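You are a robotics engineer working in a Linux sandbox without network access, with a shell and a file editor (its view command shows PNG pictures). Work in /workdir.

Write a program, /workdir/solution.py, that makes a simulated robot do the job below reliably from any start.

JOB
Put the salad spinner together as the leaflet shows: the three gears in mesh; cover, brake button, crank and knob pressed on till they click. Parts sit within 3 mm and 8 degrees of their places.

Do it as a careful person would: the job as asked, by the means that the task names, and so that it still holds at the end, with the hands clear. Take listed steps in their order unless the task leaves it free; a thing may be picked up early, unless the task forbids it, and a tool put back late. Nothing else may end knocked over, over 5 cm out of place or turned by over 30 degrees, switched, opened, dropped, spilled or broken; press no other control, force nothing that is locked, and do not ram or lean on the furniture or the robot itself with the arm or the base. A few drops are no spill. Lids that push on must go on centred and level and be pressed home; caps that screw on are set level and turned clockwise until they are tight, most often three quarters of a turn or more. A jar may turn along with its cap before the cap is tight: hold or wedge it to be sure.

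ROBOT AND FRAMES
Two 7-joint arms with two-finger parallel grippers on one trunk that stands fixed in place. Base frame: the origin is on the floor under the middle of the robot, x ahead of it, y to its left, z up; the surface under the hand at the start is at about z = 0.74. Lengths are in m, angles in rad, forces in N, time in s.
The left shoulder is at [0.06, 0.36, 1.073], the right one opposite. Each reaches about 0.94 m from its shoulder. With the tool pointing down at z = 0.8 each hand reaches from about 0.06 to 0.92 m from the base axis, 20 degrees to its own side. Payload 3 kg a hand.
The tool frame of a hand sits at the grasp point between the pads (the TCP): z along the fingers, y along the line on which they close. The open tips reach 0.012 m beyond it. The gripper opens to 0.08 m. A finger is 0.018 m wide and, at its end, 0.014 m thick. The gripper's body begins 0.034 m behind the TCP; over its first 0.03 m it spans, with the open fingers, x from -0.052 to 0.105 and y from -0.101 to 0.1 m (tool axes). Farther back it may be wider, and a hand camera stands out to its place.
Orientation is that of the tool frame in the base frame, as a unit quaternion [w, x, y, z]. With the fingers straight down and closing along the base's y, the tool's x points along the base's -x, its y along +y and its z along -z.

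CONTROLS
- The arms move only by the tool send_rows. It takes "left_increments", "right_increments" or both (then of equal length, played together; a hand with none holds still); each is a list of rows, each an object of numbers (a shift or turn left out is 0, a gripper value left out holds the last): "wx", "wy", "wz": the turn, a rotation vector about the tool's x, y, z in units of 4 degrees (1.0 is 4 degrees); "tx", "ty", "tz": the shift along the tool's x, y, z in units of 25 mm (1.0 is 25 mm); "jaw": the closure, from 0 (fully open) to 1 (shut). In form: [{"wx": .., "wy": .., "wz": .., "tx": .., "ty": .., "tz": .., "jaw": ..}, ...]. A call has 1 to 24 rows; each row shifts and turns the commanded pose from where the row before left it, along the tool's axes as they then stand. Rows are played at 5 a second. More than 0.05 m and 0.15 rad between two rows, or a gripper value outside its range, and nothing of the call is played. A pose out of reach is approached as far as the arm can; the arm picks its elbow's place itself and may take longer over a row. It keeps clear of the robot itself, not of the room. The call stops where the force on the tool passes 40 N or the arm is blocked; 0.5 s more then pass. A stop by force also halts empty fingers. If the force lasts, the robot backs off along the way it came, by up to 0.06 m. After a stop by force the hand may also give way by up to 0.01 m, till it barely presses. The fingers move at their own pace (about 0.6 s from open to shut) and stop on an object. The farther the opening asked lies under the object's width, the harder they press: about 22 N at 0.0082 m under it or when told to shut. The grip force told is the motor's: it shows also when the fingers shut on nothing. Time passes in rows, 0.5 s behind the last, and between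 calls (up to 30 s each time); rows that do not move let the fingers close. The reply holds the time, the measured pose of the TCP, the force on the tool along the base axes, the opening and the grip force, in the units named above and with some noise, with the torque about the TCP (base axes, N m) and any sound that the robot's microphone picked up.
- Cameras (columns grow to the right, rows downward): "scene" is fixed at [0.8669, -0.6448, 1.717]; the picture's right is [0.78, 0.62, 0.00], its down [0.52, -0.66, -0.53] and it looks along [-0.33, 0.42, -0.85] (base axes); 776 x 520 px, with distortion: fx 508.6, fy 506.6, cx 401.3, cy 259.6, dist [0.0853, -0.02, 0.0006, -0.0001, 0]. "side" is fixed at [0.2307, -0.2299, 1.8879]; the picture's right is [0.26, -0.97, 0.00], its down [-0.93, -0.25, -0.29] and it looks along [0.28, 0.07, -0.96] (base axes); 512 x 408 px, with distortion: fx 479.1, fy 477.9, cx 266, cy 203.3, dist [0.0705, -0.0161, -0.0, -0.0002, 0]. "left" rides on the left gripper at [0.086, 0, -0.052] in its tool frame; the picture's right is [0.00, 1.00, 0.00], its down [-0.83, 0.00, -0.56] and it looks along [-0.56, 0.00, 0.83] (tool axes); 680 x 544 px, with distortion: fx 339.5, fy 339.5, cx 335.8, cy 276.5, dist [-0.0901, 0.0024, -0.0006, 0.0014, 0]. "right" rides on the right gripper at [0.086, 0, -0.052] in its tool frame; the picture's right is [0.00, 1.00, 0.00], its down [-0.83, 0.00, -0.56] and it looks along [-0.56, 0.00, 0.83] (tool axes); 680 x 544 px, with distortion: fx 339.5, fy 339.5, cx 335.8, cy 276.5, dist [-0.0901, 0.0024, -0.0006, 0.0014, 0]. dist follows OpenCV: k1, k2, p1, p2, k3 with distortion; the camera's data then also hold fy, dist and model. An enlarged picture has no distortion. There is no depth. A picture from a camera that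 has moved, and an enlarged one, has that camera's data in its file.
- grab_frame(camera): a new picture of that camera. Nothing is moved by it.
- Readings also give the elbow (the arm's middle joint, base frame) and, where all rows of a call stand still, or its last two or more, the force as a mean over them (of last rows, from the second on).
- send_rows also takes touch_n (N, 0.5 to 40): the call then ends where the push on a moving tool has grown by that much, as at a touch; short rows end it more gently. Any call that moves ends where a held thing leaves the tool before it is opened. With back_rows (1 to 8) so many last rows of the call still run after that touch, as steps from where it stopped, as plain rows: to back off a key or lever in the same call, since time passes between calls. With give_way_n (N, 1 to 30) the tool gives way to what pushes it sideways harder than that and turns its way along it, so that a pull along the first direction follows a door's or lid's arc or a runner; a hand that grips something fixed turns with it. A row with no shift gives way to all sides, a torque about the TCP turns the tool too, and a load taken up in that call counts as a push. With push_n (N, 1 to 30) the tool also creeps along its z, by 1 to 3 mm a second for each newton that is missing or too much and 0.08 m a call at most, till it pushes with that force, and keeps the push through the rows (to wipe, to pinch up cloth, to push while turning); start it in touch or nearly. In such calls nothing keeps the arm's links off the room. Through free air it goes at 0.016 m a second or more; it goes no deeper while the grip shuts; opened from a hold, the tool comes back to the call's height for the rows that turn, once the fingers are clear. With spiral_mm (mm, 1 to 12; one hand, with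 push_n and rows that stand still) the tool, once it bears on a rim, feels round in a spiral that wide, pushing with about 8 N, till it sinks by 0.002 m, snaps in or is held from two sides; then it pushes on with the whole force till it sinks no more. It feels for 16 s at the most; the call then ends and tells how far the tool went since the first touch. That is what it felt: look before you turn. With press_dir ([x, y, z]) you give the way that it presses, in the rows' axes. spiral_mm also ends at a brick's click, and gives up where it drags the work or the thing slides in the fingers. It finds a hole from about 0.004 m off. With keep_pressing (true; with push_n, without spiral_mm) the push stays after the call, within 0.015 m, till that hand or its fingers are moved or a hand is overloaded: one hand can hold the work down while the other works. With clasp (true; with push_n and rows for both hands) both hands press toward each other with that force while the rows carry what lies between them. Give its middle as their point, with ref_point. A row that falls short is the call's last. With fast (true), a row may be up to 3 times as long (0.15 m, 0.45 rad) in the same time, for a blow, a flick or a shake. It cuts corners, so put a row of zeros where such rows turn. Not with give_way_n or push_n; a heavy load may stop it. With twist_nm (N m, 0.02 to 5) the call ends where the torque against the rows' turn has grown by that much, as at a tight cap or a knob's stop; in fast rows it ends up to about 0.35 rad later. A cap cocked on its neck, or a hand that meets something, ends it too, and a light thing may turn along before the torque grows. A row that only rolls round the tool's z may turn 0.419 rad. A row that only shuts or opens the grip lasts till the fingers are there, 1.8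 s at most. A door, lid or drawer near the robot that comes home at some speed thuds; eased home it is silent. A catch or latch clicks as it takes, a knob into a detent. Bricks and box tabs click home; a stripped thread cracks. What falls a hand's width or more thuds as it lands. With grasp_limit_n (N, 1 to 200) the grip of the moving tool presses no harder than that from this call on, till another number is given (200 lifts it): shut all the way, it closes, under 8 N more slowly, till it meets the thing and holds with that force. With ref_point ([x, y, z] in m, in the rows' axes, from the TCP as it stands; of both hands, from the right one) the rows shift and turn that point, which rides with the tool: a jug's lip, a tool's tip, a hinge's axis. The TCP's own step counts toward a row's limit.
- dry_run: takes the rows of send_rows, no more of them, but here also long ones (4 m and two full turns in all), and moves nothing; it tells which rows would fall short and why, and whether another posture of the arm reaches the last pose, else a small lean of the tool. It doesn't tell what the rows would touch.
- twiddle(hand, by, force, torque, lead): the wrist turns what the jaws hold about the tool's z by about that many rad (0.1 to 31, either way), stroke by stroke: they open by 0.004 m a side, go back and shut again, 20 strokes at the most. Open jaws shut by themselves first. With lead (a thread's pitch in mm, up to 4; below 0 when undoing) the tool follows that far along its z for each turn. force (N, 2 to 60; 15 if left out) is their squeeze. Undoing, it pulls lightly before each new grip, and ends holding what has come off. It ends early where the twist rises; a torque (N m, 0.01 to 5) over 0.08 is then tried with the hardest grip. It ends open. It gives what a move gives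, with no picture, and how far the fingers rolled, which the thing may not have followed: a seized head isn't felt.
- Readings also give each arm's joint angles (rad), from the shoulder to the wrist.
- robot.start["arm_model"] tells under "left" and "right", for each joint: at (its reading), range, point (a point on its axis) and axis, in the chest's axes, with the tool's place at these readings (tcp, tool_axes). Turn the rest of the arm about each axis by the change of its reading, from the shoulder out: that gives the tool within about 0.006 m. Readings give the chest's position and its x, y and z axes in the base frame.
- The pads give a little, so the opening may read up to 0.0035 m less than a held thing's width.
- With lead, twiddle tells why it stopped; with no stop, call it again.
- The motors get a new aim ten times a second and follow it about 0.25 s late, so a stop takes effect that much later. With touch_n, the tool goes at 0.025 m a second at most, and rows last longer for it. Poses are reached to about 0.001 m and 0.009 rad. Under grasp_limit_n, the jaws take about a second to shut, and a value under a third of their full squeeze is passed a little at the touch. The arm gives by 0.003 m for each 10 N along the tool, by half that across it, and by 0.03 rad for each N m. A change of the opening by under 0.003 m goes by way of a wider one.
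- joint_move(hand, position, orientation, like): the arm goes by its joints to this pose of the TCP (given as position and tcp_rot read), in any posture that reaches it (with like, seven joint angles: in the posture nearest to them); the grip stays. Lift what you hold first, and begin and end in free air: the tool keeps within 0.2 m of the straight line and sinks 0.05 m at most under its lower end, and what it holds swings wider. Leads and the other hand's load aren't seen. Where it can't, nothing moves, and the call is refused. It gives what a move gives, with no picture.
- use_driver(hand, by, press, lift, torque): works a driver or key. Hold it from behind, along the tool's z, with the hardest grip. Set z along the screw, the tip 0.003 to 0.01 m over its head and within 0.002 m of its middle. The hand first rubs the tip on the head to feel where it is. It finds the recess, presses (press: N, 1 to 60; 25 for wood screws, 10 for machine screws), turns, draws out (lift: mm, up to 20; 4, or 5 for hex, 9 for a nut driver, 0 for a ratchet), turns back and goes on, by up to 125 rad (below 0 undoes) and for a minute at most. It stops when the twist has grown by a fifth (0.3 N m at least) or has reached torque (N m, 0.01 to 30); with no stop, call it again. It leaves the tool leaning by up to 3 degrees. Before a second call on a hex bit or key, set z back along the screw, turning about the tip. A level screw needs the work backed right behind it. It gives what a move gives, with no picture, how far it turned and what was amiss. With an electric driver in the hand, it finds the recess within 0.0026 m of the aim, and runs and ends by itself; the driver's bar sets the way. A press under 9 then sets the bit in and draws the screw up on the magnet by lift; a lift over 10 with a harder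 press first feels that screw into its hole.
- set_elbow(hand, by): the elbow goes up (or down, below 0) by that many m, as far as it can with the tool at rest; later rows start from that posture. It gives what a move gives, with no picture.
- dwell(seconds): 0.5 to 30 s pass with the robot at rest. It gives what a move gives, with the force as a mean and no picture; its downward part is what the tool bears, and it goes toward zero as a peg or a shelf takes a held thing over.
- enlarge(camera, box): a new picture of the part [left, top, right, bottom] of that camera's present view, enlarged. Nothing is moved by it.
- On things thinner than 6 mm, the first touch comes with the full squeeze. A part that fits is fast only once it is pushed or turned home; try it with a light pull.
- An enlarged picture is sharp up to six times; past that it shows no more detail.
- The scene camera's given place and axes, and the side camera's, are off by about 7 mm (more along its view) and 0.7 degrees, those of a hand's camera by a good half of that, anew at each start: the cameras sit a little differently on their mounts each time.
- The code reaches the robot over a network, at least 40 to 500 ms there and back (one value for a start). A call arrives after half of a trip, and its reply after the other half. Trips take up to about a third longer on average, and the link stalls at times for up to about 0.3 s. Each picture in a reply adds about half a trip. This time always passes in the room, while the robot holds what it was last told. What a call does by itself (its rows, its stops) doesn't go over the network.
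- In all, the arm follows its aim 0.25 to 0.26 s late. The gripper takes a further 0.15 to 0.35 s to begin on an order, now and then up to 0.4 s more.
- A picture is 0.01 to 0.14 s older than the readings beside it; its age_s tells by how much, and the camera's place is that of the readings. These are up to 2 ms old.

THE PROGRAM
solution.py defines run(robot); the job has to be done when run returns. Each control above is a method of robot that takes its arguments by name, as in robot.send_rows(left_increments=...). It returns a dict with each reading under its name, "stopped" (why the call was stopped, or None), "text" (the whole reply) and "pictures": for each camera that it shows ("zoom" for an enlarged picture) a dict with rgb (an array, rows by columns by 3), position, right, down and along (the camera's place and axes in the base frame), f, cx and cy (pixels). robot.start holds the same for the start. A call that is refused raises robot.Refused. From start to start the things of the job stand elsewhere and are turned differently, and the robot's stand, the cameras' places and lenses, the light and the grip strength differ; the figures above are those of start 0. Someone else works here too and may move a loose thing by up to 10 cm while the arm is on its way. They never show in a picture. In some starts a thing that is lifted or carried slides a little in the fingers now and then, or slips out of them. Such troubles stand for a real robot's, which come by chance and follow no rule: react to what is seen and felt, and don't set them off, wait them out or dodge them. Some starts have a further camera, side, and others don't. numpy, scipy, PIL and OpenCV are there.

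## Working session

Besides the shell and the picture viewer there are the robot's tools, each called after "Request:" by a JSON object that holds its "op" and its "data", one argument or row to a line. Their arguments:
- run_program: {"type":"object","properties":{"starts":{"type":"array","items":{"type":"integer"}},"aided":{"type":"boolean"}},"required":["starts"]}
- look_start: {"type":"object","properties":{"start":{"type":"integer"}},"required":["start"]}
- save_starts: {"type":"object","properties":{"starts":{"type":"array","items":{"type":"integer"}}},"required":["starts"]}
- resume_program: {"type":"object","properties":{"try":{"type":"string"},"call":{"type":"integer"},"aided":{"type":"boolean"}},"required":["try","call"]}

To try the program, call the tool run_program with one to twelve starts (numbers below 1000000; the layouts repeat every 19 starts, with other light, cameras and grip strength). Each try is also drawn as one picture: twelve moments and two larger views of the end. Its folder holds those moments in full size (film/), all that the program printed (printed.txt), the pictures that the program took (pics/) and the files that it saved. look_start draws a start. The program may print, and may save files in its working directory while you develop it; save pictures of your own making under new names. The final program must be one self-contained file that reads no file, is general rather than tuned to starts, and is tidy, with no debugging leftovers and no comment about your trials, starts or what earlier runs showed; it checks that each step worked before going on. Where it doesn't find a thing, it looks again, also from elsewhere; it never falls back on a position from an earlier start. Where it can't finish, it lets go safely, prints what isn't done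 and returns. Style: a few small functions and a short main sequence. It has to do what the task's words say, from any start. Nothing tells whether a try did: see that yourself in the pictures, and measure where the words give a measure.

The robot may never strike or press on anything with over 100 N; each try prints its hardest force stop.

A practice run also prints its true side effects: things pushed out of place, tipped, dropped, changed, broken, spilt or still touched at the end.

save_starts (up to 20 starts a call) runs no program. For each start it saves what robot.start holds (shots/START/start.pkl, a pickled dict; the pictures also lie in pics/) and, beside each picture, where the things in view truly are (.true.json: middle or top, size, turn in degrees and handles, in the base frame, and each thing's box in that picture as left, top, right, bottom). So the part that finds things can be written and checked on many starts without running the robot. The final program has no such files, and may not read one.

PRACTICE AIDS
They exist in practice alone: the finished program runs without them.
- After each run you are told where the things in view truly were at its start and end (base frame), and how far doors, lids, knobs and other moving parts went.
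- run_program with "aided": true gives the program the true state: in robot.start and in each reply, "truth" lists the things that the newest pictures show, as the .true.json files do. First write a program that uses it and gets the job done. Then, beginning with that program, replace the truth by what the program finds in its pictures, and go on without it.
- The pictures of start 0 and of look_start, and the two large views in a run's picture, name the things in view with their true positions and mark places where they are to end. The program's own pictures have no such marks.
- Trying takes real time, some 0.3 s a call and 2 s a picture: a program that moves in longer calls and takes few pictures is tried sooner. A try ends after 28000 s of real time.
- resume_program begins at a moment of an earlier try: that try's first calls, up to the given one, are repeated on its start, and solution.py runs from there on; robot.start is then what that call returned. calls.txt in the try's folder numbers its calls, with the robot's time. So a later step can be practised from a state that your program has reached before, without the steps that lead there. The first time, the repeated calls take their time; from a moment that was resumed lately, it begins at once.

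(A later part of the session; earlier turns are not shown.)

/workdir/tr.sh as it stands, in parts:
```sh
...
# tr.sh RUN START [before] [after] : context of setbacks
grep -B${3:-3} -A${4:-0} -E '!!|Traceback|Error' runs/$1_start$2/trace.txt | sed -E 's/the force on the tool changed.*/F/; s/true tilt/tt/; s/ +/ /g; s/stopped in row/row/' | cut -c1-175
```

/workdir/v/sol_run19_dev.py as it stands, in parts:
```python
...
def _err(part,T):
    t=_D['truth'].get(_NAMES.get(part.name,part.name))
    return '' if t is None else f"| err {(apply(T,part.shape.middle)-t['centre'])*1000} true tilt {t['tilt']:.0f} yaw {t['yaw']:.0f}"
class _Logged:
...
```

Request:
{"op": "run_program", "data": {
  "starts": [133,134,135,136,137,138,139,146,147,148,149,150],
  "aided": true
}}

```text
start 133: the program ran to its end; ended at 1231 s after 655 calls; force stops 0; side effects: none; picture: runs/020_start133/film.png
truly, at the start (base frame, m): spinner bowl middle [0.596, -0.099, 0.784], turned -89.0 degrees; spinner basket middle [0.656, 0.299, 0.786], turned -14.0 degrees; drive disc middle [0.667, 0.091, 0.775], turned -180.0 degrees; spinner lid middle [0.632, -0.306, 0.768], turned -176.0 degrees; small gear middle [0.417, 0.33, 0.744], turned -113.0 degrees; idler gear middle [0.452, 0.071, 0.754], turned -156.0 degrees; large gear middle [0.519, 0.118, 0.772], turned 176.0 degrees; gear cover middle [0.666, -0.553, 0.769], turned -113.0 degrees; brake button middle [0.542, -0.526, 0.763], turned 44.0 degrees; spinner crank middle [0.441, -0.102, 0.753], turned -63.0 degrees; spinner knob middle [0.557, -0.448, 0.766], turned 38.0 degrees; prep board middle [0.59, 0.179, 0.746], turned -91.0 degrees; prep board middle [0.587, -0.37, 0.746], turned -91.0 degrees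; spinner leaflet middle [0.873, -0.022, 0.873], turned -93.0 degrees
truly, at the end (base frame, m): spinner bowl middle [0.597, -0.099, 0.784], turned -90.0 degrees; spinner basket middle [0.597, -0.099, 0.782], turned -4.0 degrees; drive disc middle [0.597, -0.099, 0.829], turned 178.0 degrees; spinner lid middle [0.597, -0.1, 0.838], turned -89.0 degrees; small gear middle [0.597, -0.099, 0.847], turned -87.0 degrees; idler gear middle [0.616, -0.115, 0.847], turned 174.0 degrees; large gear middle [0.598, -0.145, 0.863], turned -174.0 degrees; gear cover middle [0.597, -0.128, 0.851], turned -90.0 degrees; brake button middle [0.596, -0.046, 0.843], turned 47.0 degrees; spinner crank middle [0.596, -0.127, 0.884], turned 96.0 degrees; spinner knob middle [0.594, -0.107, 0.892], turned 50.0 degrees
lid: it slipped out of the fingers (forced)
small gear: it slipped out of the fingers (forced)
idler gear: it slipped out of the fingers (forced)
crank: it slipped out of the fingers (forced)
The salad spinner is put together.

start 134: the program ran to its end; ended at 1442 s after 785 calls; force stops 0; side effects: none; picture: runs/020_start134/film.png
truly, at the start (base frame, m): spinner bowl middle [0.589, 0.005, 0.784], turned -90.0 degrees; spinner basket middle [0.641, 0.426, 0.786], turned 77.0 degrees; drive disc middle [0.634, 0.191, 0.775], turned -90.0 degrees; spinner lid middle [0.626, -0.193, 0.768], turned -90.0 degrees; small gear middle [0.427, 0.372, 0.744], turned -28.0 degrees; idler gear middle [0.453, 0.454, 0.752], turned 22.0 degrees; large gear middle [0.437, 0.075, 0.76], turned 39.0 degrees; gear cover middle [0.714, -0.405, 0.769], turned -55.0 degrees; brake button middle [0.458, -0.309, 0.763], turned -102.0 degrees;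 spinner crank middle [0.404, -0.111, 0.753], turned -74.0 degrees; spinner knob middle [0.411, -0.237, 0.752], turned -99.0 degrees; prep board middle [0.584, 0.281, 0.746], turned -90.0 degrees; prep board middle [0.584, -0.271, 0.746], turned -90.0 degrees
truly, at the end (base frame, m): spinner bowl middle [0.589, 0.007, 0.784], turned -92.0 degrees; spinner basket middle [0.589, 0.007, 0.782], turned 57.0 degrees; drive disc middle [0.589, 0.007, 0.829], turned -63.0 degrees; spinner lid middle [0.589, 0.008, 0.838], turned -62.0 degrees; small gear middle [0.588, 0.008, 0.847], turned -63.0 degrees; idler gear middle [0.614, 0.003, 0.847], turned 118.0 degrees; large gear middle [0.611, -0.031, 0.863], turned 28.0 degrees; gear cover middle [0.602, -0.017, 0.851], turned -61.0 degrees; brake button middle [0.563, 0.056, 0.843], turned -72.0 degrees; spinner crank middle [0.603, -0.015, 0.884], turned 118.0 degrees; spinner knob middle [0.594, 0.002, 0.892], turned -164.0 degrees
basket: it slipped out of the fingers (forced)
small gear: it slipped out of the fingers (forced)
idler gear: it slipped out of the fingers (forced)
idler gear: the fingers did not close on it
brake button: it slipped out of the fingers (forced)
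crank: it slipped out of the fingers
The salad spinner is put together.

start 135: the program ran to its end; ended at 1622 s after 743 calls; force stops 0; side effects: none; picture: runs/020_start135/film.png
truly, at the start (base frame, m): spinner bowl middle [0.486, -0.094, 0.784], turned -94.0 degrees; spinner basket middle [0.58, 0.351, 0.786], turned -46.0 degrees; drive disc middle [0.533, 0.132, 0.775], turned 28.0 degrees; spinner lid middle [0.526, -0.293, 0.768], turned -90.0 degrees; small gear middle [0.328, 0.104, 0.744], turned 49.0 degrees; idler gear middle [0.302, 0.26, 0.745], turned 75.0 degrees; large gear middle [0.388, 0.368, 0.767], turned 64.0 degrees; gear cover middle [0.631, -0.479, 0.768], turned 179.0 degrees; brake button middle [0.616, -0.172, 0.751], turned 111.0 degrees; spinner crank middle [0.295, -0.204, 0.753], turned -43.0 degrees; spinner knob middle [0.391, -0.313, 0.766], turned -125.0 degrees; prep board middle [0.48, 0.187, 0.746], turned -87.0 degrees; prep board middle [0.484, -0.371, 0.746], turned -90.0 degrees; spinner leaflet middle [0.783, -0.133, 0.873], turned -78.0 degrees
truly, at the end (base frame, m): spinner bowl middle [0.486, -0.094, 0.784], turned -94.0 degrees; spinner basket middle [0.485, -0.094, 0.782], turned -62.0 degrees; drive disc middle [0.486, -0.094, 0.829], turned 0.0 degrees; spinner lid middle [0.486, -0.094, 0.838], turned -90.0 degrees; small gear middle [0.485, -0.093, 0.847], turned 90.0 degrees; idler gear middle [0.505, -0.11, 0.847], turned 2.0 degrees; large gear middle [0.487, -0.139, 0.863], turned 89.0 degrees; gear cover middle [0.486, -0.122, 0.851], turned -90.0 degrees; brake button middle [0.486, -0.04, 0.843], turned 77.0 degrees; spinner crank middle [0.487, -0.121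, 0.884], turned 89.0 degrees; spinner knob middle [0.488, -0.101, 0.892], turned -134.0 degrees
disc: it slipped out of the fingers (forced)
idler gear: it slipped out of the fingers (forced)
cover: it slipped out of the fingers (forced)
The salad spinner is put together.

start 136: the program ran to its end; ended at 2061 s after 1068 calls; force stops 0; side effects: none; picture: runs/020_start136/film.png
truly, at the start (base frame, m): spinner bowl middle [0.546, -0.044, 0.784], turned -89.0 degrees; spinner basket middle [0.584, 0.362, 0.786], turned -132.0 degrees; drive disc middle [0.584, 0.141, 0.775], turned -90.0 degrees; spinner lid middle [0.575, -0.237, 0.768], turned -90.0 degrees; small gear middle [0.412, 0.449, 0.744], turned -47.0 degrees; idler gear middle [0.385, 0.397, 0.745], turned 89.0 degrees; large gear middle [0.451, 0.133, 0.772], turned -144.0 degrees; gear cover middle [0.645, -0.428, 0.771], turned 104.0 degrees; brake button middle [0.696, -0.287, 0.751], turned -25.0 degrees; spinner crank middle [0.363, -0.033, 0.753], turned 19.0 degrees; spinner knob middle [0.518, -0.522, 0.754], turned -57.0 degrees; prep board middle [0.533, -0.316, 0.746], turned -90.0 degrees; prep board middle [0.534, 0.231, 0.746], turned -90.0 degrees; spinner leaflet middle [0.828, -0.062, 0.873], turned -89.0 degrees
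truly, at the end (base frame, m): spinner bowl middle [0.547, -0.044, 0.784], turned -90.0 degrees; spinner basket middle [0.547, -0.044, 0.782], turned -120.0 degrees; drive disc middle [0.547, -0.044, 0.829], turned -60.0 degrees; spinner lid middle [0.547, -0.044, 0.838], turned -61.0 degrees; small gear middle [0.547, -0.045, 0.847], turned -60.0 degrees; idler gear middle [0.571, -0.049, 0.847], turned 89.0 degrees; large gear middle [0.569, -0.083, 0.863], turned -152.0 degrees; gear cover middle [0.56, -0.068, 0.851], turned -61.0 degrees; brake button middle [0.521, 0.003, 0.843], turned 11.0 degrees; spinner crank middle [0.56, -0.067, 0.884], turned 118.0 degrees; spinner knob middle [0.551, -0.05, 0.892], turned -58.0 degrees
disc: it slipped out of the fingers (forced)
lid: it slipped out of the fingers (forced)
lid: it slipped out of the fingers
large gear: it slipped out of the fingers (forced)
brake button: it slipped out of the fingers (forced)
brake button: it slipped out of the fingers
brake button: it slipped out of the fingers
The salad spinner is put together.

start 137: the program ran to its end; ended at 1289 s after 720 calls; force stops 0; side effects: none; picture: runs/020_start137/film.png
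truly, at the start (base frame, m): spinner bowl middle [0.639, -0.095, 0.784], turned -90.0 degrees; spinner basket middle [0.694, 0.37, 0.783], turned -165.0 degrees; drive disc middle [0.684, 0.091, 0.775], turned -90.0 degrees; spinner lid middle [0.676, -0.293, 0.768], turned -90.0 degrees; small gear middle [0.45, 0.096, 0.744], turned 48.0 degrees; idler gear middle [0.475, 0.035, 0.745], turned -171.0 degrees; large gear middle [0.514, 0.386, 0.76], turned -34.0 degrees; gear cover middle [0.703, -0.576, 0.767], turned -115.0 degrees; brake button middle [0.486, -0.488, 0.751], turned 95.0 degrees; spinner crank middle [0.467, -0.243, 0.753], turned 8.0 degrees; spinner knob middle [0.557, -0.337, 0.766], turned 55.0 degrees; prep board middle [0.634, 0.181, 0.746], turned -90.0 degrees; prep board middle [0.634, -0.371, 0.746], turned -90.0 degrees; spinner leaflet middle [0.928, -0.087, 0.873], turned -101.0 degrees
truly, at the end (base frame, m): spinner bowl middle [0.64, -0.096, 0.784], turned -91.0 degrees; spinner basket middle [0.64, -0.095, 0.782], turned 179.0 degrees; drive disc middle [0.64, -0.096, 0.829], turned -121.0 degrees; spinner lid middle [0.64, -0.096, 0.838], turned -120.0 degrees; small gear middle [0.64, -0.096, 0.847], turned 59.0 degrees; idler gear middle [0.648, -0.119, 0.847], turned -89.0 degrees; large gear middle [0.617, -0.135, 0.863], turned -29.0 degrees; gear cover middle [0.626, -0.12, 0.851], turned -120.0 degrees; brake button middle [0.667, -0.049, 0.843], turned 138.0 degrees; spinner crank middle [0.626, -0.119, 0.884], turned 61.0 degrees; spinner knob middle [0.635, -0.102, 0.892], turned 58.0 degrees
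basket: it slipped out of the fingers
small gear: it slipped out of the fingers (forced)
brake button: it slipped out of the fingers (forced)
brake button: it slipped out of the fingers
crank: it slipped out of the fingers (forced)
The salad spinner is put together.

start 138: the program ran to its end; ended at 1755 s after 921 calls; force stops 0; side effects: none; picture: runs/020_start138/film.png
truly, at the start (base frame, m): spinner bowl middle [0.618, -0.102, 0.784], turned 6.0 degrees; spinner basket middle [0.7, 0.288, 0.786], turned 66.0 degrees; drive disc middle [0.634, 0.091, 0.775], turned -90.0 degrees; spinner lid middle [0.615, -0.311, 0.768], turned -91.0 degrees; small gear middle [0.425, 0.224, 0.744], turned -15.0 degrees; idler gear middle [0.488, 0.069, 0.757], turned 66.0 degrees; large gear middle [0.396, 0.035, 0.76], turned 135.0 degrees; gear cover middle [0.478, -0.572, 0.768], turned 117.0 degrees; brake button middle [0.741, -0.441, 0.751], turned 7.0 degrees; spinner crank middle [0.399, -0.401, 0.753], turned 97.0 degrees; spinner knob middle [0.491, -0.26, 0.766], turned 120.0 degrees; prep board middle [0.584, 0.181, 0.746], turned -90.0 degrees; prep board middle [0.573, -0.388, 0.746], turned -91.0 degrees
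truly, at the end (base frame, m): spinner bowl middle [0.618, -0.102, 0.784], turned 6.0 degrees; spinner basket middle [0.618, -0.102, 0.782], turned 56.0 degrees; drive disc middle [0.618, -0.102, 0.829], turned -61.0 degrees; spinner lid middle [0.618, -0.102, 0.838], turned -62.0 degrees; small gear middle [0.618, -0.102, 0.847], turned -63.0 degrees; idler gear middle [0.642, -0.107, 0.847], turned 58.0 degrees; large gear middle [0.639, -0.142, 0.863], turned 117.0 degrees; gear cover middle [0.631, -0.127, 0.851], turned -62.0 degrees; brake button middle [0.593, -0.054, 0.843], turned -131.0 degrees; spinner crank middle [0.631, -0.125, 0.884], turned 117.0 degrees; spinner knob middle [0.622, -0.108, 0.892], turned 5.0 degrees
basket: it slipped out of the fingers (forced)
disc: it slipped out of the fingers (forced)
lid: it slipped out of the fingers (forced)
small gear: it slipped out of the fingers (forced)
cover: it slipped out of the fingers (forced)
brake button: it slipped out of the fingers (forced)
knob: it slipped out of the fingers (forced)
The salad spinner is put together.

start 139: the program ran to its end; ended at 962 s after 430 calls; force stops 0; side effects: none; picture: runs/020_start139/film.png
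truly, at the start (base frame, m): spinner bowl middle [0.631, -0.043, 0.784], turned -90.0 degrees; spinner basket middle [0.682, 0.319, 0.786], turned -90.0 degrees; drive disc middle [0.684, 0.141, 0.775], turned -90.0 degrees; spinner lid middle [0.679, -0.245, 0.768], turned -91.0 degrees; small gear middle [0.757, 0.466, 0.744], turned 58.0 degrees; idler gear middle [0.493, -0.024, 0.745], turned -154.0 degrees; large gear middle [0.504, 0.255, 0.772], turned -28.0 degrees; gear cover middle [0.639, -0.482, 0.771], turned -120.0 degrees; brake button middle [0.738, -0.377, 0.763], turned -39.0 degrees; spinner crank middle [0.448, -0.258, 0.753], turned 107.0 degrees; spinner knob middle [0.556, -0.169, 0.766], turned -89.0 degrees; prep board middle [0.634, 0.231, 0.746], turned -90.0 degrees; prep board middle [0.635, -0.322, 0.746], turned -91.0 degrees; spinner leaflet middle [0.931, -0.073, 0.873], turned -98.0 degrees
truly, at the end (base frame, m): spinner bowl middle [0.633, -0.043, 0.784], turned -88.0 degrees; spinner basket middle [0.634, -0.043, 0.782], turned -93.0 degrees; drive disc middle [0.633, -0.043, 0.829], turned -32.0 degrees; spinner lid middle [0.632, -0.043, 0.838], turned -121.0 degrees; small gear middle [0.633, -0.043, 0.847], turned 57.0 degrees; idler gear middle [0.641, -0.066, 0.847], turned -56.0 degrees; large gear middle [0.609, -0.082, 0.862], turned -38.0 degrees; gear cover middle [0.558, -0.21, 0.776], turned 96.0 degrees; brake button middle [0.738, -0.377, 0.763], turned -39.0 degrees; spinner crank middle [0.448, -0.258, 0.753], turned 107.0 degrees; spinner knob middle [0.519, -0.203, 0.766], turned -29.0 degrees
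small gear: it is no longer where it was seen
cover: it slipped out of the fingers (forced)
Stopped because the cover is nowhere to be seen. Not fitted: cover, brake button, crank, knob.

start 146: the program ran to its end; ended at 1037 s after 531 calls; force stops 0; side effects: none; picture: runs/020_start146/film.png
truly, at the start (base frame, m): spinner bowl middle [0.677, -0.005, 0.784], turned -96.0 degrees; spinner basket middle [0.824, 0.376, 0.786], turned -11.0 degrees; drive disc middle [0.654, 0.2, 0.775], turned -178.0 degrees; spinner lid middle [0.719, -0.235, 0.768], turned 103.0 degrees; small gear middle [0.501, 0.328, 0.744], turned 156.0 degrees; idler gear middle [0.691, 0.441, 0.757], turned -71.0 degrees; large gear middle [0.572, 0.428, 0.772], turned 123.0 degrees; gear cover middle [0.583, -0.5, 0.766], turned -43.0 degrees; brake button middle [0.529, 0.11, 0.751], turned 70.0 degrees; spinner crank middle [0.502, 0.053, 0.753], turned 77.0 degrees; spinner knob middle [0.802, -0.378, 0.766], turned -17.0 degrees; prep board middle [0.7, 0.277, 0.746], turned -88.0 degrees; prep board middle [0.674, -0.287, 0.746], turned -91.0 degrees; spinner leaflet middle [0.988, -0.05, 0.873], turned -80.0 degrees
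truly, at the end (base frame, m): spinner bowl middle [0.676, -0.005, 0.784], turned -95.0 degrees; spinner basket middle [0.677, -0.005, 0.782], turned -3.0 degrees; drive disc middle [0.677, -0.005, 0.829], turned 180.0 degrees; spinner lid middle [0.677, -0.005, 0.838], turned -93.0 degrees; small gear middle [0.677, -0.005, 0.847], turned 87.0 degrees; idler gear middle [0.695, -0.022, 0.847], turned -62.0 degrees; large gear middle [0.674, -0.051, 0.862], turned 85.0 degrees; gear cover middle [0.675, -0.033, 0.851], turned -93.0 degrees; brake button middle [0.68, 0.049, 0.843], turned 72.0 degrees; spinner crank middle [0.65, -0.022, 0.872], turned 82.0 degrees; spinner knob middle [0.802, -0.378, 0.766], turned -17.0 degrees
basket: it slipped out of the fingers (forced)
disc: it slipped out of the fingers (forced)
crank: it slipped out of the fingers (forced)
Stopped because the crank is nowhere to be seen. Not fitted: crank, knob.

start 147: the program ran to its end; ended at 1324 s after 674 calls; force stops 0; side effects: none; picture: runs/020_start147/film.png
truly, at the start (base frame, m): spinner bowl middle [0.526, -0.143, 0.784], turned -89.0 degrees; spinner basket middle [0.618, 0.289, 0.786], turned 177.0 degrees; drive disc middle [0.584, 0.041, 0.775], turned -90.0 degrees; spinner lid middle [0.531, -0.344, 0.768], turned -172.0 degrees; small gear middle [0.348, -0.002, 0.744], turned 171.0 degrees; idler gear middle [0.408, -0.015, 0.757], turned -50.0 degrees; large gear middle [0.364, 0.174, 0.76], turned -89.0 degrees; gear cover middle [0.686, -0.516, 0.768], turned -18.0 degrees; brake button middle [0.676, -0.175, 0.751], turned 156.0 degrees; spinner crank middle [0.376, -0.322, 0.759], turned 172.0 degrees; spinner knob middle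 [0.386, -0.564, 0.754], turned -108.0 degrees; prep board middle [0.534, 0.131, 0.746], turned -90.0 degrees; spinner leaflet middle [0.814, -0.065, 0.873], turned -94.0 degrees; prep board middle [0.534, -0.421, 0.746], turned -90.0 degrees
truly, at the end (base frame, m): spinner bowl middle [0.528, -0.144, 0.784], turned -87.0 degrees; spinner basket middle [0.527, -0.144, 0.782], turned -173.0 degrees; drive disc middle [0.528, -0.144, 0.829], turned -115.0 degrees; spinner lid middle [0.529, -0.144, 0.838], turned -116.0 degrees; small gear middle [0.528, -0.145, 0.847], turned -115.0 degrees; idler gear middle [0.538, -0.167, 0.847], turned -57.0 degrees; large gear middle [0.509, -0.185, 0.863], turned -116.0 degrees; gear cover middle [0.516, -0.169, 0.851], turned -116.0 degrees; brake button middle [0.553, -0.096, 0.843], turned -170.0 degrees; spinner crank middle [0.517, -0.169, 0.884], turned 64.0 degrees; spinner knob middle [0.526, -0.151, 0.892], turned -103.0 degrees; prep board middle [0.535, -0.421, 0.746], turned -90.0 degrees
disc: it slipped out of the fingers (forced)
lid: it slipped out of the fingers (forced)
large gear: it slipped out of the fingers (forced)
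cover: it slipped out of the fingers
brake button: it slipped out of the fingers (forced)
The salad spinner is put together.

start 148: the program ran to its end; ended at 3740 s after 1396 calls; force stops 0; side effects: none; picture: runs/020_start148/film.png
truly, at the start (base frame, m): spinner bowl middle [0.583, -0.148, 0.784], turned -87.0 degrees; spinner basket middle [0.655, 0.275, 0.786], turned 17.0 degrees; drive disc middle [0.634, 0.041, 0.775], turned -90.0 degrees; spinner lid middle [0.626, -0.343, 0.768], turned -90.0 degrees; small gear middle [0.404, 0.136, 0.744], turned 74.0 degrees; idler gear middle [0.48, 0.242, 0.757], turned 51.0 degrees; large gear middle [0.41, -0.135, 0.76], turned -97.0 degrees; gear cover middle [0.496, -0.621, 0.767], turned -94.0 degrees; brake button middle [0.427, -0.457, 0.751], turned -31.0 degrees; spinner crank middle [0.441, -0.295, 0.761], turned -172.0 degrees; spinner knob middle [0.511, -0.474, 0.766], turned 12.0 degrees; prep board middle [0.584, -0.421, 0.746], turned -90.0 degrees; prep board middle [0.584, 0.131, 0.746], turned -90.0 degrees
truly, at the end (base frame, m): spinner bowl middle [0.583, -0.147, 0.784], turned -87.0 degrees; spinner basket middle [0.583, -0.146, 0.782], turned -2.0 degrees; drive disc middle [0.584, -0.146, 0.829], turned -117.0 degrees; spinner lid middle [0.584, -0.147, 0.838], turned -119.0 degrees; small gear middle [0.584, -0.146, 0.847], turned 64.0 degrees; idler gear middle [0.593, -0.169, 0.847], turned 59.0 degrees; large gear middle [0.561, -0.187, 0.862], turned -119.0 degrees; gear cover middle [0.57, -0.171, 0.851], turned -119.0 degrees; brake button middle [0.61, -0.099, 0.843], turned -44.0 degrees; spinner crank middle [0.184, -0.004, 0.056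], turned 81.0 degrees; spinner knob middle [0.511, -0.474, 0.766], turned 12.0 degrees; prep board middle [0.584, -0.421, 0.746], turned -90.0 degrees
basket: it slipped out of the fingers (forced)
basket: it slipped out of the fingers
disc: it slipped out of the fingers (forced)
lid: it slipped out of the fingers
small gear: it slipped out of the fingers (forced)
idler gear: it is no longer where it was seen
brake button: it slipped out of the fingers (forced)
brake button: it slipped out of the fingers
brake button: it is no longer where it was seen
crank: it slipped out of the fingers (forced)
crank: there is no way to take hold of it
crank: there is no way to take hold of it
crank: there is no way to take hold of it
crank: there is no way to take hold of it
crank: there is no way to take hold of it
crank: there is no way to take hold of it
crank: there is no way to take hold of it
crank: there is no way to take hold of it
crank: it is no longer where it was seen
crank: there is no way to take hold of it
crank: there is no way to take hold of it
crank: there is no way to take hold of it
Stopped because the crank would not go into its place. Not fitted: crank, knob.

start 149: the program ran to its end; ended at 1946 s after 732 calls; force stops 0; side effects: none; picture: runs/020_start149/film.png
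truly, at the start (base frame, m): spinner bowl middle [0.687, 0.058, 0.784], turned -90.0 degrees; spinner basket middle [0.553, 0.237, 0.786], turned 179.0 degrees; drive disc middle [0.726, 0.254, 0.775], turned -87.0 degrees; spinner lid middle [0.727, -0.148, 0.768], turned -94.0 degrees; small gear middle [0.677, 0.45, 0.756], turned 165.0 degrees; idler gear middle [0.659, 0.395, 0.757], turned 17.0 degrees; large gear middle [0.552, 0.026, 0.76], turned -54.0 degrees; gear cover middle [0.554, -0.175, 0.771], turned 63.0 degrees; brake button middle [0.506, -0.369, 0.751], turned 176.0 degrees; spinner crank middle [0.832, -0.351, 0.753], turned 134.0 degrees; spinner knob middle [0.642, -0.384, 0.766], turned 127.0 degrees; prep board middle [0.672, 0.341, 0.746], turned -87.0 degrees; prep board middle [0.68, -0.223, 0.746], turned -94.0 degrees
truly, at the end (base frame, m): spinner bowl middle [0.688, 0.058, 0.784], turned -90.0 degrees; spinner basket middle [0.687, 0.058, 0.782], turned 180.0 degrees; drive disc middle [0.688, 0.058, 0.829], turned -58.0 degrees; spinner lid middle [0.688, 0.058, 0.838], turned -57.0 degrees; small gear middle [0.688, 0.058, 0.847], turned 125.0 degrees; idler gear middle [0.713, 0.055, 0.847], turned 4.0 degrees; large gear middle [0.712, 0.02, 0.862], turned -60.0 degrees; gear cover middle [0.703, 0.035, 0.851], turned -57.0 degrees; brake button middle [0.658, 0.103, 0.843], turned -121.0 degrees; spinner crank middle [0.838, -0.019, 0.748], turned -84.0 degrees; spinner knob middle [0.642, -0.384, 0.766], turned 127.0 degrees
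small gear: it slipped out of the fingers
idler gear: it slipped out of the fingers (forced)
large gear: it slipped out of the fingers (forced)
crank: it slipped out of the fingers (forced)
crank: there is no way to take hold of it
crank: there is no way to take hold of it
crank: there is no way to take hold of it
crank: there is no way to take hold of it
crank: there is no way to take hold of it
crank: there is no way to take hold of it
crank: there is no way to take hold of it
crank: there is no way to take hold of it
crank: there is no way to take hold of it
crank: there is no way to take hold of it
crank: there is no way to take hold of it
crank: there is no way to take hold of it
Stopped because the crank would not go into its place. Not fitted: crank, knob.

start 150: the program ran to its end; ended at 886 s after 423 calls; force stops 0; side effects: none; picture: runs/020_start150/film.png
truly, at the start (base frame, m): spinner bowl middle [0.631, 0.099, 0.784], turned -92.0 degrees; spinner basket middle [0.742, 0.534, 0.786], turned -58.0 degrees; drive disc middle [0.684, 0.291, 0.775], turned -90.0 degrees; spinner lid middle [0.676, -0.093, 0.768], turned -90.0 degrees; small gear middle [0.462, 0.326, 0.744], turned -160.0 degrees; idler gear middle [0.54, 0.291, 0.757], turned -158.0 degrees; large gear middle [0.452, 0.199, 0.76], turned -112.0 degrees; gear cover middle [0.658, -0.273, 0.771], turned 22.0 degrees; brake button middle [0.462, -0.055, 0.751], turned 30.0 degrees; spinner crank middle [0.788, -0.298, 0.759], turned -39.0 degrees; spinner knob middle [0.568, -0.368, 0.754], turned 87.0 degrees; prep board middle [0.634, -0.171, 0.746], turned -90.0 degrees; prep board middle [0.634, 0.381, 0.746], turned -90.0 degrees
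truly, at the end (base frame, m): spinner bowl middle [0.632, 0.098, 0.784], turned -91.0 degrees; spinner basket middle [0.632, 0.097, 0.782], turned -61.0 degrees; drive disc middle [0.632, 0.098, 0.829], turned -60.0 degrees; spinner lid middle [0.632, 0.098, 0.838], turned -60.0 degrees; small gear middle [0.557, 0.142, 0.753], turned -76.0 degrees; idler gear middle [0.54, 0.291, 0.757], turned -158.0 degrees; large gear middle [0.452, 0.199, 0.76], turned -112.0 degrees; gear cover middle [0.658, -0.273, 0.771], turned 22.0 degrees; brake button middle [0.462, -0.055, 0.751], turned 30.0 degrees; spinner crank middle [0.788, -0.298, 0.759], turned -39.0 degrees; spinner knob middle [0.568, -0.368, 0.754], turned 87.0 degrees
small gear: it slipped out of the fingers (forced)
small gear: there is no way to take hold of it
small gear: there is no way to take hold of it
small gear: there is no way to take hold of it
small gear: there is no way to take hold of it
small gear: there is no way to take hold of it
small gear: there is no way to take hold of it
small gear: there is no way to take hold of it
small gear: there is no way to take hold of it
small gear: there is no way to take hold of it
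small gear: there is no way to take hold of it
small gear: there is no way to take hold of it
small gear: there is no way to take hold of it
Stopped because the small gear would not go into its place. Not fitted: small gear, idler gear, large gear, cover, brake button, crank, knob.
```

```bash
cd /workdir; F='s/the force on the tool changed.*/F/; s/true tilt/tt/; s/ +/ /g; s/stopped in row/row/'; for s in 139 146 148 149 150; do echo == $s; n=$(grep -n "FORCED SLIP" runs/020_start$s/trace.txt | tail -1 | cut -d: -f1); tail -n +$n runs/020_start$s/trace.txt | grep -v "dry:\|  fit " | sed -E "$F" | cut -c1-140 | head -13; done
```

```text
== 139
 760 #370 FORCED SLIP insert cover u 0.92
 766 #372 at [626.5 -94.7 946.5] bowl [630.7 -43.8 783.9]
 771 #375 !! transfer cover it slipped out of the fingers (forced)
 810 #396 survey done
 818 #402 search cover r [ 405.5 -240.2 729. ] yaw 89.7 tilt 82.4 q 0.24 126s | err [-133.6 -30.3 -44.5] tt 156 yaw 96
 879 #416 survey done
 889 #422 search cover r [ 512.6 -127.5 893.6] yaw 175.7 tilt 124.9 q 0.23 123s | err [-29.8 82.4 106.7] tt 156 yaw 96
 926 #428 search cover r [ 479.4 -274.6 766. ] yaw 177.2 tilt 133.4 q 0.21 124s | err [-92.4 -64.2 -23.1] tt 156 yaw 96
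 926 #428 !! find cover the cover is nowhere to be seen
 962 #430 VERDICT bas 1.0/0 dis 1.1/0 lid 1.2/0 sma 1.0/0 idl 0.9/0 lar 1.0/0 cov 172.1/156 bra 396.4/0 cra 280.1/0 kno 85.0/0 hex 1 sq -1 s
 962 #430 END real 1852
== 146
 950 #488 FORCED SLIP insert crank u 0.88
 955 #490 at [647. -34.7 925.5] bowl [677.8 -6. 783.6]
 960 #493 !! transfer crank it slipped out of the fingers (forced)
 1002 #515 survey done
 1031 #529 survey done
 1031 #529 !! find crank the crank is nowhere to be seen
 1037 #531 VERDICT bas 1.0/0 dis 0.3/0 lid 1.2/0 sma 0.0/0 idl 0.3/0 lar 0.8/0 cov 0.5/0 bra 0.2/0 cra 31.4/0 kno 419.6/0 hex 3 sq -3 sounds
 1037 #531 END real 1385
== 148
 1543 #800 FORCED SLIP insert crank u 0.92
 1550 #802 HEARD thud
 1550 #802 at [ 555.7 -195.9 921.7] bowl [ 582.6 -147.1 785.4]
 1555 #805 !! transfer crank it slipped out of the fingers (forced)
 1595 #826 survey done
 1604 #832 search crank r [ 562.9 -157.2 868.2] yaw -0.6 tilt 86.6 q 0.23 84s | err [ 393.3 -151.7 796.5] tt 90 yaw 81
 1641 #838 search crank r [ 619.7 -178.7 753. ] yaw -142.7 tilt 84.8 q 0.38 77s | err [ 416.4 -180.8 691.4] tt 90 yaw 81
 1678 #844 search crank r [ 567.1 -108. 744.5] yaw -105.8 tilt 95.9 q 0.36 77s | err [ 363.5 -111.1 691. ] tt 90 yaw 81
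 1743 #859 survey done
 1743 #859 !! transfer crank there is no way to take hold of it
 1764 #871 search crank r [ 619.3 -144.4 681.4] yaw 28.3 tilt 127.3 q 0.36 70s | err [ 423. -156. 630.7] tt 90 yaw 81
 1823 #885 survey done
 1832 #891 search crank r [ 575.4 -158.1 857.3] yaw -136.5 tilt 9.9 q 0.23 70s | err [ 379.3 -166.9 812.2] tt 90 yaw 81
== 149
 1146 #539 FORCED SLIP insert crank u 0.95
 1151 #540 HEARD thud
 1153 #541 at [715.2 7.6 919.3] bowl [687. 59.3 784.3]
 1158 #544 !! transfer crank it slipped out of the fingers (forced)
 1206 #565 survey done
 1219 #572 search crank r [835.9 1. 755.2] yaw 75.8 tilt 163.3 q 0.54 30s | err [-1.1 0.1 -0.4] tt 164 yaw -84
 1219 #572 !! transfer crank there is no way to take hold of it
 1284 #586 search crank r [835.7 0.8 755.6] yaw 80.0 tilt 163.4 q 0.56 30s | err [-1. -0.1 0.1] tt 164 yaw -84
 1284 #586 !! transfer crank there is no way to take hold of it
 1349 #600 search crank r [835.7 0.9 755.6] yaw 77.3 tilt 163.3 q 0.56 28s | err [-1.1 -0.1 0. ] tt 164 yaw -84
 1349 #600 !! transfer crank there is no way to take hold of it
 1416 #615 search crank r [835.8 1. 755. ] yaw 75.1 tilt 163.3 q 0.52 27s | err [-1.1 0.1 -0.6] tt 164 yaw -84
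 1416 #615 !! transfer crank there is no way to take hold of it
== 150
 488 #257 FORCED SLIP insert small gear u 0.71
 492 #258 HEARD thud
 494 #259 at [556. 201.8 870.8] bowl [631. 99.6 784. ]
 499 #262 !! transfer small gear it slipped out of the fingers (forced)
 533 #282 survey done
 546 #289 search small gear l [561.9 143.8 752.6] yaw -45.0 tilt 90.2 q 0.57 10s | err [ 0.5 0.7 -0.4] tt 90 yaw -76
 546 #289 !! transfer small gear there is no way to take hold of it
 576 #301 search small gear l [562.9 143.2 751.8] yaw -45.6 tilt 89.9 q 0.53 11s | err [ 1.5 0.1 -1.1] tt 90 yaw -76
 576 #301 !! transfer small gear there is no way to take hold of it
 605 #313 search small gear l [562.1 143.4 752.4] yaw 135.3 tilt 90.0 q 0.56 10s | err [ 0.7 0.4 -0.6] tt 90 yaw -76
 605 #313 !! transfer small gear there is no way to take hold of it
 633 #325 search small gear l [561.9 143.9 753.1] yaw -45.0 tilt 90.4 q 0.52 10s | err [0.5 0.8 0. ] tt 90 yaw -76
 633 #325 !! transfer small gear there is no way to take hold of it
```

```bash
cd /workdir && ls && wc -l src/* && cat mk.sh && ls runs | tail -15
```

```text
M5.pkl
M5b.pkl
MT7.pkl
build.py
cases.pkl
dev.py
devload.py
devlog.py
devwrap.py
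dimfit.py
dims.py
ed.py
exp1.py
exp2.py
exp3.py
exp4.py
exp5.py
exp6.py
exp7.py
fake.py
lib0.py
mk.sh
mont.py
pics
runs
shots
solution.py
src
start0
summ.py
t1.py
t10.py
t11.py
t12.py
t13.py
t14.py
t15.py
t16.py
t17.py
t18.py
t19.py
t2.py
t20.py
t21.py
t22.py
t23.py
t24.py
t25.py
t26.py
t27.py
t28.py
t29.py
t3.py
t30.py
t31.py
t32.py
t33.py
t34.py
t35.py
t36.py
t37.py
t38.py
t39.py
t4.py
t40.py
t41.py
t42.py
t43.py
t44.py
t45.py
t46.py
t47.py
t5.py
t6.py
t7.py
t8.py
t9.py
tr.sh
v
   96 src/a_geometry.py
   97 src/b_shape.py
  180 src/c_fit.py
  140 src/d_parts.py
  162 src/e_arm.py
  111 src/f_survey.py
   60 src/g_search.py
  124 src/h_bench.py
  181 src/i_find.py
  127 src/j_plan.py
  218 src/k_hands.py
 1496 total
#!/bin/sh
# mk.sh dev | final
cd /workdir
F="src/a_geometry.py src/b_shape.py src/d_parts.py src/c_fit.py src/g_search.py src/e_arm.py src/f_survey.py src/h_bench.py src/i_find.py src/j_plan.py src/k_hands.py"
if [ "$1" = dev ]; then shift; python3 build.py $F devwrap.py "$@"; else python3 build.py $F; fi
python3 -c "import ast;ast.parse(open('solution.py').read())" && python3 -m pyflakes solution.py 2>/dev/null; wc -l solution.py
019_start123
019_start124
019_start125
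020_start133
020_start134
020_start135
020_start136
020_start137
020_start138
020_start139
020_start146
020_start147
020_start148
020_start149
020_start150
```

```bash
cd /workdir && cat src/k_hands* 
```

```text
# ---------------------------------------------------------------- handling

def pick(bench, arm, part, hold):
    """Takes hold of the part, after a last look that it is still there; returns its pose in the tool frame."""
    T = bench.poses[part]
    goal = T @ hold.tool
    arm.open(hold.width + 8 * MM)
    bench.travel(arm, rise(0.035) @ goal)
    view = arm.picture(bench.hints[part], part.shape.radius + 0.006)
    seen, found = fit_among(bench, part, bench.poses.pop(part), [view], reach=6 * MM, doubt=(3, 3, 1, 2, 2, 5))
    if found < SEEN:
        bench.lose(part)
    if found < SEEN or distance(seen, T) > 2.5 * MM:
        raise Setback('it is no longer where it was seen')
    arm.move(rise(0.02) @ goal, 0.03, touch_n=4)
    arm.settle(rise(0.02) @ goal)
    if not arm.move(rise(0.002) @ goal, 0.015, touch_n=3) and arm.tool[2, 3] > goal[2, 3] + 4 * MM:
        raise Setback('a finger met something')
    arm.move(goal, 0.005, touch_n=2)
    arm.open(0)
    if abs(arm.opening + MM - hold.width) > 2.5 * MM:
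        raise Setback('the fingers did not close on it')
    held = inv(arm.tool) @ T
    return pose((0, -(held @ hold.tool)[1, 3], 0)) @ held


def in_hand(arm, part, held):
    """The part's pose in the tool frame as the camera sees it now; it may have slid."""
    view = arm.picture(apply(rise(-6 * MM) @ arm.tool @ held, part.shape.middle), part.shape.radius + 0.012)
    fits = []
    for slid, swung in itertools.product((0, 6, 12, 18), (0, 12, -12)):
        guess = view.tool @ rise(PAD) @ pitch(swung * DEG) @ rise(slid * MM - PAD) @ held
        fits.append(polish(part.shape, guess, [view], reach=5 * MM, doubt=(2, 2, 2, 5, 5, 5)))
        if fits[-1][1] > SURE:
            break
    T, found = max(fits, key=second)
    if found < SEEN:
        raise Setback('it has shifted in the fingers')
    return inv(view.tool) @ T


def wiggle(arm, reach, angle):
    """Rows that move the tool once along a small figure of eight and turn it to and fro about the vertical."""
    point = arm.tool[:3, 3]
    sways = [(np.sin(a), np.sin(2 * a)) for a in np.linspace(0, 2 * np.pi, 17)[1:]]
    return arm.rows([pose(point + (reach * u, reach * v, 0)) @ spin(angle * v) @ pose(-point) @ arm.tool
                     for u, v in sways])


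def press(arm, part, goal, insist):
    """Lowers the part till it touches and presses it home, harder only once it is nearly there; tells whether it is."""
    heard = len(arm.sounds)
    arm.move(rise(-2 * MM) @ goal, 0.006, touch_n=3)
    for force, restless in ((3, False), (4, True), (7, False), (7, True), (12, False)):
        arm.push(force, wiggle(arm, 0.8 * MM, 4 * DEG) if restless else STILL)
        gap = (arm.tool[2, 3] - goal[2, 3]) / MM
        home = ('snap' in arm.sounds[heard:] and abs(gap) < 5) if part.clicks else abs(gap) < 2.5
        if home or not insist or gap < -3 or restless and gap > (6 if part.clicks else 0):
            break
    return home


def press_on(bench, part):
    """Presses with shut fingers on a part that stands in its place but may not have clicked."""
    point = apply(bench.poses[part], np.array(part.clicks) * MM)
    arm, relief = bench.use(bench.arms_for(point)[0]), bench.relief()
    goal = min((pose(point) @ turn @ rise(0.02) @ DOWN for turn in spins(range(0, 360, 15))),
               key=lambda T: arm.strain(T) + squeeze(relief, rise(-5 * MM) @ T, 0))
    arm.open(0)
    bench.travel(arm, goal)
    arm.move(rise(-0.012) @ goal, 0.006, touch_n=3)
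    arm.push(8)
    arm.move(rise(0.02) @ goal, 0.03)
    bench.clicked.add(part)


def let_go(bench, arm, part, held):
    bench.note(part, arm.tool @ held)
    if arm.force[2] > 3:
        arm.move(rise(0.3 * MM * arm.force[2]) @ arm.tool, 0.01)
    arm.open(arm.opening + 4.5 * MM)
    arm.move(rise(0.035) @ arm.tool, 0.04)


def insert(bench, arm, part, held, turn):
    """Carries the part over its place, aims by camera and presses it home."""
    hover = rise((part.sink + 25) * MM)
    bench.travel(arm, hover @ seat_of(bench, part, turn) @ inv(held), apply(held, part.shape.cloud))
    for attempt in range(4):
        held = in_hand(arm, part, held)
        if LID in bench.stack:
            view = arm.picture(seat_of(bench, part, turn)[:3, 3], 0.065)
            view.covers.append((part.shape, view.tool @ held))
            if not follow(bench, [view], (part.base, part.mate and part.mate[0])):
                raise Setback('the spinner is no longer where it was seen')
        hidden_turn = 30 * attempt if part is DISC else 0  # the disc's hexagon socket does not show from above
        goal = seat_of(bench, part, turn + hidden_turn) @ inv(held)
        above = rise((part.sink + 3) * MM) @ goal
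        arm.move(above, 0.02, touch_n=4)
        arm.settle(above)
        if press(arm, part, goal, insist=part is not DISC or attempt > 1):
            bench.clicked.add(part)
            return let_go(bench, arm, part, held)
        arm.move(hover @ goal, 0.02)
    raise Setback('it would not go on')


def set_down(bench, arm, part, held, rest):
    goal = rest @ inv(held)
    bench.travel(arm, rise(0.025) @ goal, apply(held, part.shape.cloud))
    arm.move(rise(-0.008) @ goal, 0.008, touch_n=2)
    let_go(bench, arm, part, held)
    del bench.poses[part]


def free_hand(bench, arm, part, held, width):
    """After a setback: sets the part down if it is still held, and lifts the hand clear."""
    if held is not None and arm.opening > 4 * MM:
        hold, relief = Hold(inv(held), arm.opening), bench.relief()
        try:
            way = choose(arm, arm.tool @ held, [(0, hold)], rests(bench, part, relief), relief)
            if way:
                return set_down(bench, arm, part, held, way[1])
            arm.move(rise(TABLE - arm.tool[2, 3]) @ arm.tool, 0.015, touch_n=3)
        except Setback:
            pass
    if held is not None:
        bench.lose(part)
    if arm.opening < width + 4 * MM:
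        arm.open(width + 8 * MM)
    arm.move(rise(0.05) @ arm.tool, 0.04)


def transfer(bench, part):
    """Takes the part to its place or, if no hold allows that, to a free spot from where one does."""
    arm, hold, goal, turn = plan(bench, part)
    held, grasp = None, bench.poses[part] @ hold.tool
    try:
        held = pick(bench, arm, part, hold)
        if turn is None:
            set_down(bench, arm, part, held, goal)
        else:
            insert(bench, arm, part, held, turn)
    except Setback:
        bench.mishaps.append(grasp)
        free_hand(bench, arm, part, held, hold.width)
        raise


# ---------------------------------------------------------------- the job

def take_stock(bench):
    """Charts the table, calibrates the hand cameras and finds the parts; the bowl once more at the end."""
    survey(bench)
    chart(bench)
    for arm in bench.arms:
        calibrate(bench, arm)
    chart(bench)
    find(bench, BOWL)
    for part in (DISC, LID, BASKET, LARGE, IDLER, BUTTON, SMALL, COVER, CRANK, KNOB):
        if part not in bench.poses:
            with contextlib.suppress(Setback, Stuck):  # it is looked for again when its turn comes
                find(bench, part)
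    find(bench, BOWL)


def advance(bench, part):
    """Takes the next step with this part; tells whether none was left to take."""
    T = bench.poses[part] if part in bench.poses else find(bench, part)
    if distance(T, seat_of(bench, part, 0)) > 0.04 or not part.clicks:
        bench.clicked.discard(part)
    seated, clicked = in_place(bench, part), part in bench.clicked
    if part.base not in bench.stack and T[2, 3] < TABLE + 0.025:
        fit(bench, part.base)
    elif not (seated or clicked):
        transfer(bench, part)
    elif part.clicks and not (seated and clicked):
        press_on(bench, part)
    else:
        return True
    return False


def fit(bench, part):
    """Puts the part in its place and sees that it sits there; tries again after setbacks."""
    for attempt in range(13):
        try:
            if attempt:
                inspect(bench, part)
            if advance(bench, part):
                bench.stack.append(part)
                return
        except Setback as setback:
            print(f'{part.name}: {setback}')
    raise Stuck(f'the {part.name} would not go into its place')


def secure(bench):
    """Presses the parts that click on once more if one was heard to come loose."""
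    if any('pop' in arm.sounds for arm in bench.arms):
        for part in (COVER, BUTTON, CRANK, KNOB):
            press_on(bench, part)


def run(robot):
    bench = Bench(robot)
    try:
        take_stock(bench)
        for part in STEPS:
            fit(bench, part)
        secure(bench)
        print('The salad spinner is put together.')
    except (Setback, Stuck) as trouble:
        missing = [part.name for part in STEPS if part not in bench.stack]
        print(f'Stopped because {trouble}. Not fitted: {", ".join(missing) or "nothing"}.')
    for arm in bench.arms:
        with contextlib.suppress(Setback):
            bench.park(arm)
```

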